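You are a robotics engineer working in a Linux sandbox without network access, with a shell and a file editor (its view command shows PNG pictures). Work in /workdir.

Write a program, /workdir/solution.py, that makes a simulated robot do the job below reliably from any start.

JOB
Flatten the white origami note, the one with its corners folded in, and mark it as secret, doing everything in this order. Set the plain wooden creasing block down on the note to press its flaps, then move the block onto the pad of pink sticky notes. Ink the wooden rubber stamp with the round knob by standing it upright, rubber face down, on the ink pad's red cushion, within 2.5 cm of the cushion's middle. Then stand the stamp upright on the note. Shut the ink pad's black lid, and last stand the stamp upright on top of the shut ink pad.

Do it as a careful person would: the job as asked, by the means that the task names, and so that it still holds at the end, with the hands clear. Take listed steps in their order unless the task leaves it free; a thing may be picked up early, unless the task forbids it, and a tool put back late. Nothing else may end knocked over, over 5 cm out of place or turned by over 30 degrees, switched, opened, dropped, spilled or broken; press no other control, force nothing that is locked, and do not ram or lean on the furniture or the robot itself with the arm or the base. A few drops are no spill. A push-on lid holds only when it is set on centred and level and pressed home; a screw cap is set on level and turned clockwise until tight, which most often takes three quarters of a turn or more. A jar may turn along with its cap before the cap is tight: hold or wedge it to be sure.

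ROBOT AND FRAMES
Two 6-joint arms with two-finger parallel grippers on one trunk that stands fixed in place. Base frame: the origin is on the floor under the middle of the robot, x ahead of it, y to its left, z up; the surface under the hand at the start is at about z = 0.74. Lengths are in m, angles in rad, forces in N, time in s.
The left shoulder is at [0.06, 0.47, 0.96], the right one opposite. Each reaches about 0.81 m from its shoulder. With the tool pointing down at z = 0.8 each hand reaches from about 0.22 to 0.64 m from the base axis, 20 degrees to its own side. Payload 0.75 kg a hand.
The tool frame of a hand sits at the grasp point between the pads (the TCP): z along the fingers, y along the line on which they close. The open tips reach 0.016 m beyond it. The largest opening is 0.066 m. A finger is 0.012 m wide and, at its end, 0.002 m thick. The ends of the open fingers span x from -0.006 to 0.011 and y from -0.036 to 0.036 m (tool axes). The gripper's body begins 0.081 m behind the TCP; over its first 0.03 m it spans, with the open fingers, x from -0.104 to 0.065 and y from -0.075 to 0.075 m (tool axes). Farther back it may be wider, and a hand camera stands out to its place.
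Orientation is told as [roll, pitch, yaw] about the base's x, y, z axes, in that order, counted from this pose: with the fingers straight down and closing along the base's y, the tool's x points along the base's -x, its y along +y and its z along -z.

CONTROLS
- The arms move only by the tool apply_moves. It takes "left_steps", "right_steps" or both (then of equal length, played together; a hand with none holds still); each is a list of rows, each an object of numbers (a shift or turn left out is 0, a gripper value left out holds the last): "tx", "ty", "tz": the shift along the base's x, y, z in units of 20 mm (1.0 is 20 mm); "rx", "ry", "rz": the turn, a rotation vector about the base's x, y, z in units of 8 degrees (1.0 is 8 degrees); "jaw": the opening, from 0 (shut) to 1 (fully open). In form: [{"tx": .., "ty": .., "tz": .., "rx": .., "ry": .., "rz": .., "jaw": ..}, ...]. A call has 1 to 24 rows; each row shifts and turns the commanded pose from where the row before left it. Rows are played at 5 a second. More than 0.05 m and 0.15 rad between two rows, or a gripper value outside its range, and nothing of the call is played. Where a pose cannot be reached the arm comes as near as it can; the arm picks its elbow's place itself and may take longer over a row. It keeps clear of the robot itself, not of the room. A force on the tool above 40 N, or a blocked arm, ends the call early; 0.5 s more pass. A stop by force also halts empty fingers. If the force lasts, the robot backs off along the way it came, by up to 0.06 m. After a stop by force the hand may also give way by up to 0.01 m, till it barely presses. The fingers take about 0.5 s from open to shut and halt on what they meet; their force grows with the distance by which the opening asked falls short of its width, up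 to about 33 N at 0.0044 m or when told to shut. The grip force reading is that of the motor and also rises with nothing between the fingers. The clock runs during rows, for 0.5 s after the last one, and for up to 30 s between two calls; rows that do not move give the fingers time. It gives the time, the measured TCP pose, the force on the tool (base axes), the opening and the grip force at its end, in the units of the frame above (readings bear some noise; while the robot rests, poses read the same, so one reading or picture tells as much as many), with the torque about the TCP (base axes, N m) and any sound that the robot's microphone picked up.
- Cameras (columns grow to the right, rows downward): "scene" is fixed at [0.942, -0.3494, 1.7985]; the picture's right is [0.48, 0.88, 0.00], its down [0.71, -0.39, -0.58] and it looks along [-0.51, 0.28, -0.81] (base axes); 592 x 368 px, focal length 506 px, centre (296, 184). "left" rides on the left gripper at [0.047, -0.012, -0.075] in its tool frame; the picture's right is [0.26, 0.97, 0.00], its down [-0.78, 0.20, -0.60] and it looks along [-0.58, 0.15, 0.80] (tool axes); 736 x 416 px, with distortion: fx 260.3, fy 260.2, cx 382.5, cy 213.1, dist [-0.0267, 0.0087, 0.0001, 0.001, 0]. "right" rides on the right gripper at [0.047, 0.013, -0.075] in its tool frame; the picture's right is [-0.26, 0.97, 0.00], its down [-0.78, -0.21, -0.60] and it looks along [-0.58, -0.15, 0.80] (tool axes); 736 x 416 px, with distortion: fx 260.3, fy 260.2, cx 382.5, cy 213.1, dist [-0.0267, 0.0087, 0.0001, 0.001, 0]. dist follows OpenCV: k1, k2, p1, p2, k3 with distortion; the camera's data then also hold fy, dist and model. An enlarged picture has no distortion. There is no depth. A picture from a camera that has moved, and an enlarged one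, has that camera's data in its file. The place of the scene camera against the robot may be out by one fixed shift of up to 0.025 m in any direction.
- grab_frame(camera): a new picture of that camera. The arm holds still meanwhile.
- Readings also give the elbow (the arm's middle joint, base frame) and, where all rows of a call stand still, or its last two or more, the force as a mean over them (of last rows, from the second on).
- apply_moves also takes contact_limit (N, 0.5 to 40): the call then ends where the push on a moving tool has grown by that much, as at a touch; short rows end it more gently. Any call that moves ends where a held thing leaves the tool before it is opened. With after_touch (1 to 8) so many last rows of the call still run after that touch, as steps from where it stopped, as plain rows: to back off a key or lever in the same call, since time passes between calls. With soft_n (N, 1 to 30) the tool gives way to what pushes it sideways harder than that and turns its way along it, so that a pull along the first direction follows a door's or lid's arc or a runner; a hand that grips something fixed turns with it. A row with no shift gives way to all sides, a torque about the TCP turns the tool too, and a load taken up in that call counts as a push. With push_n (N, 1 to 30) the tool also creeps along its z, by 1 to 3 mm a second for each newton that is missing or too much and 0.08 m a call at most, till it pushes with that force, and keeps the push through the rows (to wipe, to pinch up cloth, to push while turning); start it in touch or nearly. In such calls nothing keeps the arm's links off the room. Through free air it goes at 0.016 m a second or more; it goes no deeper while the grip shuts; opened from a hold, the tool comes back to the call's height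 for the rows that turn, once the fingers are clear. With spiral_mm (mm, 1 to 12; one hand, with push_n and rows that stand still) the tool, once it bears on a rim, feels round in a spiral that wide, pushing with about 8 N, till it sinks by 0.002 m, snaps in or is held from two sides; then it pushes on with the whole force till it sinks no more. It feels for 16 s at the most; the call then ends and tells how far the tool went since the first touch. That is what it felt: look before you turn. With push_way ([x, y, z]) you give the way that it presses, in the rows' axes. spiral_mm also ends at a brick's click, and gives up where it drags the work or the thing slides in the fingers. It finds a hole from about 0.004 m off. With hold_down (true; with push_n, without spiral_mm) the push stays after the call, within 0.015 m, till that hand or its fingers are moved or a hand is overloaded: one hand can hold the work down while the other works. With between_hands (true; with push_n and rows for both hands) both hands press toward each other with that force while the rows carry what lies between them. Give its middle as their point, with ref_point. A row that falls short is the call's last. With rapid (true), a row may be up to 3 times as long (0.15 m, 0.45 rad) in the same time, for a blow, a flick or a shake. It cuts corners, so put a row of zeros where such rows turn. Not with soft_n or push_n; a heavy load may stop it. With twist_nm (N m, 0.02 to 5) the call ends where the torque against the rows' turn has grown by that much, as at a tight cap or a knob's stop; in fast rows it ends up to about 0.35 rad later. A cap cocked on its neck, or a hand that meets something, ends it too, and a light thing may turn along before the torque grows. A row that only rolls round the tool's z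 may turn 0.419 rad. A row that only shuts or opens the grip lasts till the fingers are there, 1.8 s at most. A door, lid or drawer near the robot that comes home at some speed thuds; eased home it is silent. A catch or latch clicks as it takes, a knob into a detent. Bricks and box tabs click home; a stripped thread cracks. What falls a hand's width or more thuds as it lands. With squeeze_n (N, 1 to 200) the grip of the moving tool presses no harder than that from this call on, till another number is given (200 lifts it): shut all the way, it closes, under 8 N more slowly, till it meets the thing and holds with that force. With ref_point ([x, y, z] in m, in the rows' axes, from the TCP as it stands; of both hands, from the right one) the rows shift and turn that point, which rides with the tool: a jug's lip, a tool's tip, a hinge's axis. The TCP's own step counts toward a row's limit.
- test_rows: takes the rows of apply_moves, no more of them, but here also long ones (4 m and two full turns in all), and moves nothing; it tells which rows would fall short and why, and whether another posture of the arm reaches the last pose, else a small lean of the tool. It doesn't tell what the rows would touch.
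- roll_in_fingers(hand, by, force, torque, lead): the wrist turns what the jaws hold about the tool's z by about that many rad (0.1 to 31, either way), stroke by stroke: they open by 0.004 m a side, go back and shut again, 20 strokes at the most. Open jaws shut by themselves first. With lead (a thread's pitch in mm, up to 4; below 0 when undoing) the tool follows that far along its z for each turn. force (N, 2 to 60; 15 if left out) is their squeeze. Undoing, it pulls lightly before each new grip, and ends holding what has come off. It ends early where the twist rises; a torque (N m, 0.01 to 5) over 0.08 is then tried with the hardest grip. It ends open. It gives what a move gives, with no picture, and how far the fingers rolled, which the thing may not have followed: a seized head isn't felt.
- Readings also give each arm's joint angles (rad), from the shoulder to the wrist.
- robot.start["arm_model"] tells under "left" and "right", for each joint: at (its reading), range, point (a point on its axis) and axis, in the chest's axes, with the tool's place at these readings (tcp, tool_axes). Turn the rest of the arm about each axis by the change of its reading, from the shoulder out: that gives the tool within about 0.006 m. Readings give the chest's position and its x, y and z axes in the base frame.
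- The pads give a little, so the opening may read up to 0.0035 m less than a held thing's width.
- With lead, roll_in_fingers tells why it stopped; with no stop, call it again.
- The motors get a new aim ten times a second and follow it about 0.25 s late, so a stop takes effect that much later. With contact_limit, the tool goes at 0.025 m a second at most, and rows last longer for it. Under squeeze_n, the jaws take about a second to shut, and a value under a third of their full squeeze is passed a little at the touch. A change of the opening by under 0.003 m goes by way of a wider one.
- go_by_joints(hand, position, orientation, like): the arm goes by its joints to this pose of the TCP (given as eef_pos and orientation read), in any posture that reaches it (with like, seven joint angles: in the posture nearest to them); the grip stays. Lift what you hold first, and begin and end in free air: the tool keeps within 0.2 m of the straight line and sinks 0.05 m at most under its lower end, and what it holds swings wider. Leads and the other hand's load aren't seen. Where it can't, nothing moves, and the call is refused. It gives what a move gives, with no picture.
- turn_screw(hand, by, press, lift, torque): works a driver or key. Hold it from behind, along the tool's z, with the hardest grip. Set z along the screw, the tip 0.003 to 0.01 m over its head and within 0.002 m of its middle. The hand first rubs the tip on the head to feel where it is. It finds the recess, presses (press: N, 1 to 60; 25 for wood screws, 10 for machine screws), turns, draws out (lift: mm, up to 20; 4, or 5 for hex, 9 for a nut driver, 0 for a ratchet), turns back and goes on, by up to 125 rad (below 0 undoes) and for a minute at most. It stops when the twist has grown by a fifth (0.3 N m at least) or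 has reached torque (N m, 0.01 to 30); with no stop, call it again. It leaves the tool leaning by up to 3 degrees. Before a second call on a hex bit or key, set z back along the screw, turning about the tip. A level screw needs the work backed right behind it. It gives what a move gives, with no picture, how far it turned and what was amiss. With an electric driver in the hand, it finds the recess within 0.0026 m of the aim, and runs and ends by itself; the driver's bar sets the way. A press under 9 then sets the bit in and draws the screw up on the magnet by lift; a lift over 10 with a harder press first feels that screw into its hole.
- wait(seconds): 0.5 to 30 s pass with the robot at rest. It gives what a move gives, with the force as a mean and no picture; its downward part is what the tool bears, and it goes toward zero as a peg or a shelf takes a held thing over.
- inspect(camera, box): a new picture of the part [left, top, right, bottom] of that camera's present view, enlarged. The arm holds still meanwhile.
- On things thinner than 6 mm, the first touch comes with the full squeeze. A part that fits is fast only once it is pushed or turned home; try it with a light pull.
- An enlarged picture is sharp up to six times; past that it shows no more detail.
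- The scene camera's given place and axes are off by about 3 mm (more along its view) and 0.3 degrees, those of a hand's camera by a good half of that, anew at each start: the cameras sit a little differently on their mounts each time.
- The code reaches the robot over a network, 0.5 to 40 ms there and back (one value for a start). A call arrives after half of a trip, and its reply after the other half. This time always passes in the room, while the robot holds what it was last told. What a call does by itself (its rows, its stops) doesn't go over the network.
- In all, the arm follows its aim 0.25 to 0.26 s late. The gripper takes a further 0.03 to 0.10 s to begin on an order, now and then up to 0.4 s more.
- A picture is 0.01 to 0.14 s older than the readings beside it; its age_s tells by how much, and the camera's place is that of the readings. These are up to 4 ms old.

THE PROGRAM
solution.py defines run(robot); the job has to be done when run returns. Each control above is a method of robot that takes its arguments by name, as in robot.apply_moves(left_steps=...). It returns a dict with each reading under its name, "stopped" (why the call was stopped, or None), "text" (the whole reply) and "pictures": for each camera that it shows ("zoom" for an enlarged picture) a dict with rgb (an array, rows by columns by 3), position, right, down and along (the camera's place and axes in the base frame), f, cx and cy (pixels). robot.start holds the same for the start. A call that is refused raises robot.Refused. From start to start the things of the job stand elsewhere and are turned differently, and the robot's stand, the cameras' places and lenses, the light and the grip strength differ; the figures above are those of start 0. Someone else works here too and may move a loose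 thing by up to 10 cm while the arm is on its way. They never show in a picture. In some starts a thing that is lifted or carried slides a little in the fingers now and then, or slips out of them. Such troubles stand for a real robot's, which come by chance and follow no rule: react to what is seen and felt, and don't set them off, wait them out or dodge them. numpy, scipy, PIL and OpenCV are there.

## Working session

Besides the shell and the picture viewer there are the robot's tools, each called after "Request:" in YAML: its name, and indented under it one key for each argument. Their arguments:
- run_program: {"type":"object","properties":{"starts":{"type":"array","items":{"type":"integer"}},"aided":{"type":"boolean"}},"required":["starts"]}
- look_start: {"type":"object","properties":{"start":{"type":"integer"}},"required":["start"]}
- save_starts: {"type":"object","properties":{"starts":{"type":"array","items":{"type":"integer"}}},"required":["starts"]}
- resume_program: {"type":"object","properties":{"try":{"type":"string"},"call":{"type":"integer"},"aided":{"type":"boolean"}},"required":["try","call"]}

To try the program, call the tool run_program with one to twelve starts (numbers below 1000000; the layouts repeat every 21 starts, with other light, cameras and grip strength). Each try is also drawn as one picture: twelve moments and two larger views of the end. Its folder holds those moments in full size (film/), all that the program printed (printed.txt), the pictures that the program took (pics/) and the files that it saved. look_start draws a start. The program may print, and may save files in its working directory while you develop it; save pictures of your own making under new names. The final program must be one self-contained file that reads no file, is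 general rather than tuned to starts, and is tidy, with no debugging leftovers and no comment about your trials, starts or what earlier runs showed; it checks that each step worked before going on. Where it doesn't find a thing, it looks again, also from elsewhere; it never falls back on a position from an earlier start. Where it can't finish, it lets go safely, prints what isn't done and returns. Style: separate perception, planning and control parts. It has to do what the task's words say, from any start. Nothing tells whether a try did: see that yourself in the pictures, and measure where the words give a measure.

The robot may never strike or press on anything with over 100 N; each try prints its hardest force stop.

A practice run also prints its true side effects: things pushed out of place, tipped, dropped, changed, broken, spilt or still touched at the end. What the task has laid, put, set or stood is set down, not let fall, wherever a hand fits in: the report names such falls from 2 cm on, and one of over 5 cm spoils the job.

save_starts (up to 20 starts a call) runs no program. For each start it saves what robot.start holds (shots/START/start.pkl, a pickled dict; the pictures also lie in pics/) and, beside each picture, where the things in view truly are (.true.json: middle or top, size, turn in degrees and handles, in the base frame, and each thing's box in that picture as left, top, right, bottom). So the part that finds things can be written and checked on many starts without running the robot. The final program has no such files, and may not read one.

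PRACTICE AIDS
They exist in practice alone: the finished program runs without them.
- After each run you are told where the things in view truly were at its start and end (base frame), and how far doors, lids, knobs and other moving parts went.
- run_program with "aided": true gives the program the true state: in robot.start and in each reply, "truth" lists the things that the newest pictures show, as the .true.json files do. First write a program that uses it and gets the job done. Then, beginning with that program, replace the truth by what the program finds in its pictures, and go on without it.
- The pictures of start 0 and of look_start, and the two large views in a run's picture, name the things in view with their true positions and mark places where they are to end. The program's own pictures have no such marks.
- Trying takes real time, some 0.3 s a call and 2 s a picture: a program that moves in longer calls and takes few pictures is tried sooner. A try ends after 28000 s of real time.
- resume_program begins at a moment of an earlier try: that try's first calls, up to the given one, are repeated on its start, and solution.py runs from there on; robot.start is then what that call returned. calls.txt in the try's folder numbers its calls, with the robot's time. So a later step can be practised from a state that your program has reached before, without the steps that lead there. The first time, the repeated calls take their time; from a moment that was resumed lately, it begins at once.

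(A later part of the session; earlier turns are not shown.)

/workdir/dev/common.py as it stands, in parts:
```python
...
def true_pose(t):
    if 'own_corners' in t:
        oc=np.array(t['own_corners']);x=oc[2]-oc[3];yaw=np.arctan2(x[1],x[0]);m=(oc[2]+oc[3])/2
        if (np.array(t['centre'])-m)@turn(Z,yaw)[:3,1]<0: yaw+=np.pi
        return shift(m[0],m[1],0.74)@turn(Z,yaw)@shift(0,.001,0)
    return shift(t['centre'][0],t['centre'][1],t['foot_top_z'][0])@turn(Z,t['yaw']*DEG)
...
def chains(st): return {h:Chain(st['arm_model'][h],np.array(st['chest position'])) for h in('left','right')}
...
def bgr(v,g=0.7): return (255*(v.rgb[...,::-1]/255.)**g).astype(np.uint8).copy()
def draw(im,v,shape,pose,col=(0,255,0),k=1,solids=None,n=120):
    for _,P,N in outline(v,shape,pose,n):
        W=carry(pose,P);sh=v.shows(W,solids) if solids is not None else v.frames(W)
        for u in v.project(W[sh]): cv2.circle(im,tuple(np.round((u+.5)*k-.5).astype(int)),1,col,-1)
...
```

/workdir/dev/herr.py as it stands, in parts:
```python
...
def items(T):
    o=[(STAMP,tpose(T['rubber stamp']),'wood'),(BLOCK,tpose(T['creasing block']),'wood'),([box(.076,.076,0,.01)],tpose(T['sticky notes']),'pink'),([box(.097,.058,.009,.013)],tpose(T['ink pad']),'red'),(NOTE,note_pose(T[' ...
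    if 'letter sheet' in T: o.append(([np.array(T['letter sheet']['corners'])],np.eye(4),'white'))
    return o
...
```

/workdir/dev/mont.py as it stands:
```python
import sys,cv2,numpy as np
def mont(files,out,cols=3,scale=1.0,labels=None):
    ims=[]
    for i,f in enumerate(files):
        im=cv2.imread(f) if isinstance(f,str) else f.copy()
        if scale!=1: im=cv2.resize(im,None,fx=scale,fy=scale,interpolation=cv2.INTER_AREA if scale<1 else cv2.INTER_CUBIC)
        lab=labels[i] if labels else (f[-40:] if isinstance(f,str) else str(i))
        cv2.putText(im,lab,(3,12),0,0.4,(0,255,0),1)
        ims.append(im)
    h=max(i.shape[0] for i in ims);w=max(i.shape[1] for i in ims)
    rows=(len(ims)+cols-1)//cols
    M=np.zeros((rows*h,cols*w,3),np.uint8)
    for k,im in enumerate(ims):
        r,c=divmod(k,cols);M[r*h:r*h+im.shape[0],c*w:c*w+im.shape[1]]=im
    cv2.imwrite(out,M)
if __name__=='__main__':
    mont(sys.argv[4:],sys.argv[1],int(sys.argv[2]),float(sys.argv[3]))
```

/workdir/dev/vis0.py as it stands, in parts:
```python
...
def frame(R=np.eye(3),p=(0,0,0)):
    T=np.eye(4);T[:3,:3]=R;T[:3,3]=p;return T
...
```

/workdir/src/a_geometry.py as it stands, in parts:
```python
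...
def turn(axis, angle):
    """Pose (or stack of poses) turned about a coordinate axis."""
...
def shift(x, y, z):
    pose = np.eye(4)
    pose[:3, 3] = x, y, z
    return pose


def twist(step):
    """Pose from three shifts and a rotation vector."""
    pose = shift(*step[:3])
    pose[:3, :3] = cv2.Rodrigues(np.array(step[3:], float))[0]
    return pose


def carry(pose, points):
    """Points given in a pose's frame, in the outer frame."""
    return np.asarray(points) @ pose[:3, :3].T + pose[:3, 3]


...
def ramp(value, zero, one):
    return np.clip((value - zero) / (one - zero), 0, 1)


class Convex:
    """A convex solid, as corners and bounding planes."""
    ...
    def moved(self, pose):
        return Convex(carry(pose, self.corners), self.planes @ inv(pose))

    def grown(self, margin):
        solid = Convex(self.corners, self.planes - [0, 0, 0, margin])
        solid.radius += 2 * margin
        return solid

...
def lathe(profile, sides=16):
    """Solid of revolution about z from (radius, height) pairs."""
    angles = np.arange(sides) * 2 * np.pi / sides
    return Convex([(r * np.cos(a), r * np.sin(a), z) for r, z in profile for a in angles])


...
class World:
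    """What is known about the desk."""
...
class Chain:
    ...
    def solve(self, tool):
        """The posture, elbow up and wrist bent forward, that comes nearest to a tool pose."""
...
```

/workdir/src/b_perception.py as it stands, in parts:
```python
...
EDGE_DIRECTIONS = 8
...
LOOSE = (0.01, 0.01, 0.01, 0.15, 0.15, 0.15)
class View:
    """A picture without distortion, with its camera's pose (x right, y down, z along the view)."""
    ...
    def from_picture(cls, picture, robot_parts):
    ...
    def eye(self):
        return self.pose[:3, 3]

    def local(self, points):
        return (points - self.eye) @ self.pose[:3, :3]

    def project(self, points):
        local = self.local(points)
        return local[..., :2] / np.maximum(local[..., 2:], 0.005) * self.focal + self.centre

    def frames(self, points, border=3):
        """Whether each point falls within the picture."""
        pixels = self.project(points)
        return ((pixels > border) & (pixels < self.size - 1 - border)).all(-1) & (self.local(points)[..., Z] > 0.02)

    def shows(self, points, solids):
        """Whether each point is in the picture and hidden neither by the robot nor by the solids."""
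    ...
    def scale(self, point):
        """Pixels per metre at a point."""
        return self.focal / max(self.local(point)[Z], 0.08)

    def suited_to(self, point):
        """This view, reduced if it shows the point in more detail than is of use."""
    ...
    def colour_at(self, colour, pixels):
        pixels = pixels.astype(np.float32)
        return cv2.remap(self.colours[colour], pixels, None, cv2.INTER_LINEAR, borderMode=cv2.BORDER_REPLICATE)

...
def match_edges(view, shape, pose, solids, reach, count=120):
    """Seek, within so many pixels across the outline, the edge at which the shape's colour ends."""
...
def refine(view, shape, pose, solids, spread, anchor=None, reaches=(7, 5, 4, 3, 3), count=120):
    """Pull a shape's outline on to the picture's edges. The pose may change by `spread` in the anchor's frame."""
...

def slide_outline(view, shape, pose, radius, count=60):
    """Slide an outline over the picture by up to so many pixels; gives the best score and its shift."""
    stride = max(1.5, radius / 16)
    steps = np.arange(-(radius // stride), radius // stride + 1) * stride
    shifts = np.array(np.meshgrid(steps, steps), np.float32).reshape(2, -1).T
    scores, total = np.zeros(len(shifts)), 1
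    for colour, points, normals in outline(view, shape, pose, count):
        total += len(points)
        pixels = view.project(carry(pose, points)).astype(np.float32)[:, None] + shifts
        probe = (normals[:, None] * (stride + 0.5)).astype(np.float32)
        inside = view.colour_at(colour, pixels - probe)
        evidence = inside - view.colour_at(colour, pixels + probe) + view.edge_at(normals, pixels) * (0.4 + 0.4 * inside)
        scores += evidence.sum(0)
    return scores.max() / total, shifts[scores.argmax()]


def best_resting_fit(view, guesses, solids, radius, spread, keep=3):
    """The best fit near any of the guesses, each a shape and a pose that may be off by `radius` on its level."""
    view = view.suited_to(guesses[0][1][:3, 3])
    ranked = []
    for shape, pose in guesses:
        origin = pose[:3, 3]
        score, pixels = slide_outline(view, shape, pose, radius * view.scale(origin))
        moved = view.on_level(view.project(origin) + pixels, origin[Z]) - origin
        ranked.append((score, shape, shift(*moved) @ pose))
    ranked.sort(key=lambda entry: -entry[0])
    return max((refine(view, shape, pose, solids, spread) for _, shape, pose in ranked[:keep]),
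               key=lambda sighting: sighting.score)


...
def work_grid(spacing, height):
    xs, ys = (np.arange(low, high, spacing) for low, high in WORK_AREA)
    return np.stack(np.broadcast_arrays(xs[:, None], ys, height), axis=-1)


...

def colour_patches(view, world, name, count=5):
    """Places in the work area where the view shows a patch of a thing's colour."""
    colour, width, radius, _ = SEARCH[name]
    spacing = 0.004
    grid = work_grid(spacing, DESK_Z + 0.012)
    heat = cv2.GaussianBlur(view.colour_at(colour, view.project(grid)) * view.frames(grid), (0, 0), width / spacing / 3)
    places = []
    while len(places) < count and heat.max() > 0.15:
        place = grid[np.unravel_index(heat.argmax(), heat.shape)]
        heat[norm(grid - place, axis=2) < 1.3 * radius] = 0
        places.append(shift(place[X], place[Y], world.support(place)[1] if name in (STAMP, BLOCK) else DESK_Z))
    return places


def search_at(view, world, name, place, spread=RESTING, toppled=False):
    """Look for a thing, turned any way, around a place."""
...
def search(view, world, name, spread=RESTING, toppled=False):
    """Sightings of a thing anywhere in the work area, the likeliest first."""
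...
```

```bash
cd /workdir; python3 - <<'E'
import re
p='src/b_perception.py';s=open(p).read()
old=s[s.index("    heat = cv2.GaussianBlur(view.colour_at(colour"):s.index("    places = []\n")]
new='''    pixels, framed = view.project(grid), view.frames(grid)
    tint, blur = view.colour_at(colour, pixels) * framed, width / spacing / 3
    heat = cv2.GaussianBlur(tint, (0, 0), blur)
    if colour == "wood":
        wide = cv2.getStructuringElement(cv2.MORPH_ELLIPSE, (int(0.075 / spacing) | 1,) * 2)
        heat -= cv2.morphologyEx(heat, cv2.MORPH_OPEN, wide)
'''
s=s.replace(old,new).replace("count=5):","count=6):")
s+='''

def find_in_hand(view, world, name, tool, grasp):
    """Look for a held thing; `grasp` is the tool's pose in the thing's frame as last known."""
    view = view.suited_to(carry(tool, [0, 0, 0.02]))
    shape, ranked = world.shape(name), []
    swings = np.arange(-90, 91, 7.5) if name == STAMP else np.arange(-30, 31, 7.5)
    for swing, roll, slide in product(swings, (0,) if name == STAMP else (-12, 0, 12), (0, 0.005, 0.01)):
        pose = tool @ shift(0, 0, slide) @ turn(Y, swing * DEG) @ turn(X, roll * DEG) @ inv(grasp)
        matches = match_edges(view, shape, pose, [], 5, 70)
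        ranked.append((matches.weights.sum() * matches.fill / 70 - 0.001 * abs(swing), pose))
    ranked.sort(key=lambda entry: -entry[0])
    spread = (0.006, 0.0015, 0.006, 0.05 if name == STAMP else 0.2, 0.3, 0.1)
    guesses = [tool @ inv(grasp)] + [pose for _, pose in ranked[:4]]
    return max((refine(view, shape, pose, [], spread, tool, (9, 7, 5, 4, 3, 3)) for pose in guesses),
               key=lambda sighting: sighting.score)


def pot_evidence(view, feet):
    """For each foot point, how clearly the view shows the rim and the sides of a pencil pot standing there."""
    toward = np.arctan2(*(view.eye - feet)[:, 1::-1].T)[:, None]
    rim, front = np.linspace(0, 2 * np.pi, 20, endpoint=False), np.linspace(-1.1, 1.1, 5)
    side = np.arccos(np.minimum(POT_RADIUS / norm((view.eye - feet)[:, :2], axis=1), 1))[:, None]
    angles = toward + np.hstack([np.tile(np.r_[rim, front], (len(feet), 1)), side * np.repeat([-1, 1], 4)])
    heights = POT_HEIGHT * np.r_[np.ones(20), np.zeros(5), np.tile([0.2, 0.4, 0.6, 0.8], 2)]
    around = np.stack([np.cos(angles), np.sin(angles), np.zeros_like(angles)], axis=-1)
    points = feet[:, None] + (POT_RADIUS - 0.001) * around + heights[:, None] * [0, 0, 1]
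    tangents = np.cross([0, 0, 1], around)
    tangents[:, 25:] = 0, 0, 1
    pixels = view.project(points).reshape(-1, 2)
    normals = (view.project(points + 0.001 * tangents).reshape(-1, 2) - pixels)[:, ::-1] * [1, -1]
    direction = np.round(np.arctan2(normals[:, Y], normals[:, X]) / np.pi * EDGE_DIRECTIONS).astype(int)
    slack = 2 * int(0.002 * view.scale(feet.mean(0))) + 3
    edges = np.array([cv2.GaussianBlur(cv2.dilate(layer, np.ones((slack, slack))), (3, 3), 0) for layer in view.edges])
    edges -= 0.5 * np.roll(edges, EDGE_DIRECTIONS // 2, 0)
    column, row = np.clip(np.round(pixels), 0, view.size - 1).astype(int).T
    strength = np.minimum(edges[direction % EDGE_DIRECTIONS, row, column], 0.35).reshape(angles.shape) / 0.35
    shown = view.shows(feet + [0, 0, POT_HEIGHT], []) * view.frames(points).mean(1)
    return (strength * view.frames(points)).mean(1) * (shown > 0), shown


def find_pencil_pot(views, world):
    """Solids for the one tall obstacle on the desk, the pot and the pencils that lean out of it."""
    feet = work_grid(0.005, DESK_Z).reshape(-1, 3)
    for pose in world.poses.values():
        feet = feet[norm(feet[:, :2] - pose[:2, 3], axis=1) > 0.045]
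    strength, shown = np.sum([pot_evidence(view, feet) for view in views], axis=0)
    scores = (strength + 0.2) / (shown + 1)
    if scores.max() < 0.3:
        return []
    foot = feet[scores.argmax()]
    world.debug = (scores.max(), scores[norm(feet - foot, axis=1) > 0.04].max(), foot)
    across = np.arange(-0.064, 0.065, 0.004)
    cells = np.array(list(product(across, across, np.arange(POT_HEIGHT, PENCIL_HEIGHT + 0.001, 0.008))))
    cells = foot + cells[norm(cells[:, :2], axis=1) < POT_RADIUS + 0.45 * (cells[:, Z] - POT_HEIGHT)]
    return [lathe(((POT_RADIUS, 0), (POT_RADIUS, POT_HEIGHT)), 12).moved(shift(*foot)), Convex(cells)]


@dataclass
class Shot:
    """A picture as it was taken: the camera's name, its pose by the readings, and both arms' state."""
    camera: str
    view: View
    read_pose: np.ndarray
    postures: dict
    openings: dict


class Calibration:
    """The zero errors of the arms' joints and the error in the scene camera's pose."""
    JOINT_SPREAD = np.array([2, 1, 1.5, 4, 4, 4]) * DEG
    SCENE_SPREAD = np.array([0.015, 0.015, 0.015, 0.005, 0.005, 0.005])
    PLAY = np.array([0.0015, 0.0015, 0.0015, 0.004, 0.004, 0.004])

    def __init__(self, chains):
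        self.chains = chains
        self.offsets = {side: np.zeros(6) for side in chains}
        self.scene_error = np.zeros(6)
        self.doubt = 0.025

    def correction(self, side, posture):
        """Takes a pose on a hand from where it is read to where it is."""
        true, read = self.chains[side].tool([posture + self.offsets[side], posture])
        return true @ inv(read)

    def camera_pose(self, shot):
        if shot.camera == "scene":
            return shot.read_pose @ twist(self.scene_error)
        return self.correction(shot.camera, shot.postures[shot.camera]) @ shot.read_pose

    def view(self, shot):
        """The shot's view, with the camera and the robot where they truly are."""
        shot.view.pose = self.camera_pose(shot)
        shot.view.robot_parts = []
        for side, chain in self.chains.items():
            solids = chain.solids(shot.postures[side] + self.offsets[side], shot.openings[side])
            own = side == shot.camera
            shot.view.robot_parts += [solid.grown(0.002 if own else self.doubt) for solid in solids]
        return shot.view

    def fit(self, shots, world):
        """Adjust the errors and the things' poses till all pictures agree; gives each arm's agreement."""
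        for side in self.chains:
            own = [shot for shot in shots if shot.camera == side]
            rated = []
            for offsets in [self._offsets_from(shot, world) for shot in own]:
                self.offsets[side] = offsets
                rated.append((np.mean([self._agreement(shot, world) for shot in own]), offsets))
            self.offsets[side] = max(rated, key=lambda entry: entry[0])[1]
        for reach in (12, 8, 5, 3):
            self._adjust(shots, world, reach)
        self.doubt = 0.008
        return {side: np.mean([self._agreement(shot, world) for shot in shots if shot.camera == side])
                for side in self.chains}

    @staticmethod
    def _layout(view, world):
        """All things before a camera, as one shape in the base frame."""
        return [(colour, [solid.moved(pose) for solid in solids]) for name, pose in world.poses.items()
                if view.frames(pose[:3, 3], border=-150) for colour, solids in world.shape(name)]

    def _agreement(self, shot, world):
        view = self.view(shot)
        layout = self._layout(view, world)
        if not layout:
            return 0.0
        found = refine(view, layout, np.eye(4), [], self.PLAY * 2, view.pose, (8, 5, 3), 300)
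        return found.support * ramp(found.fill, 0.1, 0.4)

    def _offsets_from(self, shot, world):
        """Joint errors that make one hand picture agree with the layout."""
        side, posture = shot.camera, shot.postures[shot.camera]
        self.offsets[side] = np.zeros(6)
        view, tool = self.view(shot), self.chains[side].tool(posture)
        layout, ranked = self._layout(view, world), []
        if not layout:
            return np.zeros(6)
        for a, b, c in product(*[np.arange(-top, top + 1, 3) * DEG for top in (9, 9, 15)]):
            pose = tool @ twist([0, 0, 0, a, b, c]) @ inv(tool)
            score, (right, down) = slide_outline(view, layout, pose, 9, 3, 160)
            swing = twist([0, 0, 0, -down / view.focal, right / view.focal, 0])
            ranked.append((score, view.pose @ swing @ inv(view.pose) @ pose))
        ranked.sort(key=lambda entry: -entry[0])
        found = max((refine(view, layout, pose, [], LOOSE, tool, (14, 11, 8, 6, 4, 3), 300) for _, pose in ranked[:4]),
                    key=lambda sighting: sighting.support * sighting.shown * sighting.fill)
        offsets = self.chains[side].solve(inv(found.pose) @ tool) - posture
        return np.clip(offsets, -4 * self.JOINT_SPREAD, 4 * self.JOINT_SPREAD)

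    def _adjust(self, shots, world, reach):
        """One round of a joint least-squares fit to the edges within so many pixels of the outlines."""
        sides, poses = list(self.chains), dict(world.poses)
        matched = []
        for shot in shots:
            view, seen = self.view(shot), {}
            for name, pose in poses.items():
                if view.frames(pose[:3, 3], border=-150):
                    matches = match_edges(view, world.shape(name), pose, world.solids(without=(name, NOTE)), reach, 60)
                    if matches.fill > 0.2 and matches.weights.sum() > 0.5 * len(matches.weights) + 3:
                        seen[name] = matches
            matched.append(seen)

        def misses(values):
            errors = values[3 * len(poses):].reshape(-1, 6)
            for (name, pose), (x, y, yaw) in zip(poses.items(), values.reshape(-1, 3)):
                world.poses[name] = shift(x, y, 0) @ pose @ turn(Z, yaw)
            self.scene_error, self.offsets = errors[0].copy(), dict(zip(sides, errors[1:3].copy()))
            rows = [errors[0] / self.SCENE_SPREAD, errors[1:3] / self.JOINT_SPREAD, errors[3:] / self.PLAY]
            for shot, seen, play in zip(shots, matched, errors[3:]):
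                shot.view.pose = self.camera_pose(shot) @ twist(play * (shot.camera != "scene"))
                for name, matches in seen.items():
                    pixels = matches.misses(shot.view, world.poses[name])
                    rows.append(matches.weights * np.arcsinh(4 * pixels / reach) * reach / 8)
            return np.concatenate([row.ravel() for row in rows])

        start = np.concatenate([np.zeros(3 * len(poses)), self.scene_error, *self.offsets.values(),
                                np.zeros(6 * len(shots))])
        misses(least_squares(misses, start, x_scale=0.01, max_nfev=6).x)
'''
s=s.replace("def slide_outline(view, shape, pose, radius, count=60):","def slide_outline(view, shape, pose, radius, stride, count=60):").replace("    stride = max(1.5, radius / 16)\n","")
s=s.replace("        score, pixels = slide_outline(view, shape, pose, radius * view.scale(origin))","        span = radius * view.scale(origin)\n        score, pixels = slide_outline(view, shape, pose, span, max(1.5, span / 16))")
open(p,'w').write(s)
E
cat > dev/t_cal.py <<'E'
from common import *
def mk(cam,pic,r,C):
    v=View.from_picture(pic,[]);return Shot(cam,v,v.pose,{h:C[h].posture(r[h+'_joint angles']) for h in C},{h:r[h+'_opening'] for h in C})
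if __name__=='__main__':
  ims=[]
  for s in [5,14,15,20]:
    D=pickle.load(open(f'runs/004_start{s}/log.pkl','rb'));st=D['start'];C=chains(st);cal=Calibration(C);P=[e for e in D['log'] if e['kind']=='pic']
    sh=[mk('scene' if e['cam']=='zoom' else e['cam'],e['pic'],e['read'],C) for e in P];w=World();T=P[0]['truth']
    for n in THINGS:
        F=search(cal.view(sh[0]),w,n);w.poses[n]=min(F,key=lambda f:gap(f.pose,true_pose(T[n]))).pose
        z=[x for x,e in zip(sh,P) if e['cam']=='zoom' and e['tag']==n][0];f=search_at(cal.view(z),w,n,w.poses[n]);w.poses[n]=f.pose;print(n[-5:],f'{f.score:.2f}',end=' ')
    use=sh[:6]+[mk(h,st['pictures'][h],st,C) for h in C]+[sh[i] for i in (6,14,21,28,31)]
    t0=time.time();a=cal.fit(use,w);print(s,{k:round(v,2) for k,v in a.items()},{h:cal.offsets[h]/DEG for h in C},cal.scene_error*1e3,f'{time.time()-t0:.1f}s')
    print('   err',[ (w.poses[n][:2,3]-true_pose(T[n])[:2,3])*1e3 for n in THINGS])
    t0=time.time();w.clutter=find_pencil_pot([cal.view(x) for x in [sh[0],use[7],sh[6]]],w);print('   pot',w.debug,T['pencil pot']['centre'],time.time()-t0)
    for i in {5:[10,15,3],14:[3,30,28],20:[3,11],15:[20]}[s]:
        v=cal.view(sh[i]);im=bgr(v,0.5)
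        for n in THINGS:
            if v.frames(w.poses[n][:3,3]): draw(im,v,w.shape(n),w.poses[n],solids=w.solids((n,NOTE)))
        for x in v.robot_parts:
            if v.local(x.corners)[:,2].min()>0.005: cv2.polylines(im,[cv2.convexHull(v.project(x.corners).astype(np.int32))],True,(0,255,255),1)
            else:
                for u in v.project(x.corners[v.frames(x.corners)]): cv2.circle(im,tuple(u.astype(int)),3,(0,255,255),-1)
        ims.append(im[:,:640])
  mont(ims,'dev/v/m1.png',3)
E
python3 dev/t_cal.py
```

```text
 note 0.85 k pad 0.92 notes 0.68 stamp 0.97 block 0.92 5 {'left': np.float64(0.79), 'right': np.float64(0.9)} {'left': array([ 0.29,  0.02,  0.17, -0.64, -0.36,  0.8 ]), 'right': array([-0.22, -0.06,  0.04, -0.06,  0.72, -0.91])} [ 9.87  1.1  -9.71  5.16 -0.44  0.59] 27.5s
   err [array([-0.02,  0.25]), array([0.6 , 1.56]), array([-0.78,  0.17]), array([1.35, 0.36]), array([ 0.17, -0.09])]
   pot (np.float64(0.6732848127683004), np.float64(0.5463573376337687), array([ 0.35, -0.44,  0.74])) [0.348, -0.445, 0.788] 0.896404504776001
 note 0.86 k pad 0.78 notes 1.08 stamp 1.04 block 1.04 14 {'left': np.float64(0.86), 'right': np.float64(0.89)} {'left': array([-2.59,  0.13,  1.25,  3.98, -4.92,  7.2 ]), 'right': array([-0.33,  0.36, -0.48,  0.24,  2.13, -0.65])} [ 6.13 -6.57  0.27 -2.14  2.02  4.61] 21.9s
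   err [array([-3.79,  0.54]), array([-1.39, -0.39]), array([-1.55, -0.08]), array([-2.69, -0.45]), array([-3.74, -1.04])]
   pot (np.float64(0.6494924068450928), np.float64(0.509084149201711), array([ 0.34, -0.37,  0.74])) [0.348, -0.374, 0.788] 1.0205268859863281
 note 0.89 k pad 0.87 notes 1.00 stamp 1.04 block 1.05 15 {'left': np.float64(0.81), 'right': np.float64(0.86)} {'left': array([ 0.92, -0.28,  0.29, -1.57,  0.6 ,  2.  ]), 'right': array([ 1.43, -0.28,  0.71, -3.36, -1.2 ,  0.9 ])} [ 4.23 -6.73  5.11  0.27 -0.62 -3.78] 23.4s
   err [array([-0.49,  2.19]), array([0.06, 2.52]), array([0.03, 1.88]), array([-0.82,  1.99]), array([-0.3 ,  0.89])]
   pot (np.float64(0.6951871554056804), np.float64(0.5804100672403971), array([ 0.38, -0.33,  0.74])) [0.383, -0.339, 0.788] 0.9930810928344727
 note 0.87 k pad 0.91 notes 1.10 stamp 1.05 block 0.99 20 {'left': np.float64(0.87), 'right': np.float64(0.89)} {'left': array([ 0.08, -0.48,  0.87, -2.43, -2.79,  0.49]), 'right': array([-1.41, -0.18, -0.17,  1.66,  1.64, -1.63])} [ -7.19   2.78 -14.08  -4.47  -1.49   7.4 ] 23.5s
   err [array([ 1.22, -2.33]), array([ 3.13, -4.18]), array([ 3.63, -4.03]), array([ 2.39, -3.32]), array([ 1.4 , -3.72])]
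   pot (np.float64(0.693301522731781), np.float64(0.5447870135307312), array([ 0.42, -0.37,  0.74])) [0.419, -0.374, 0.788] 0.8735520839691162
```

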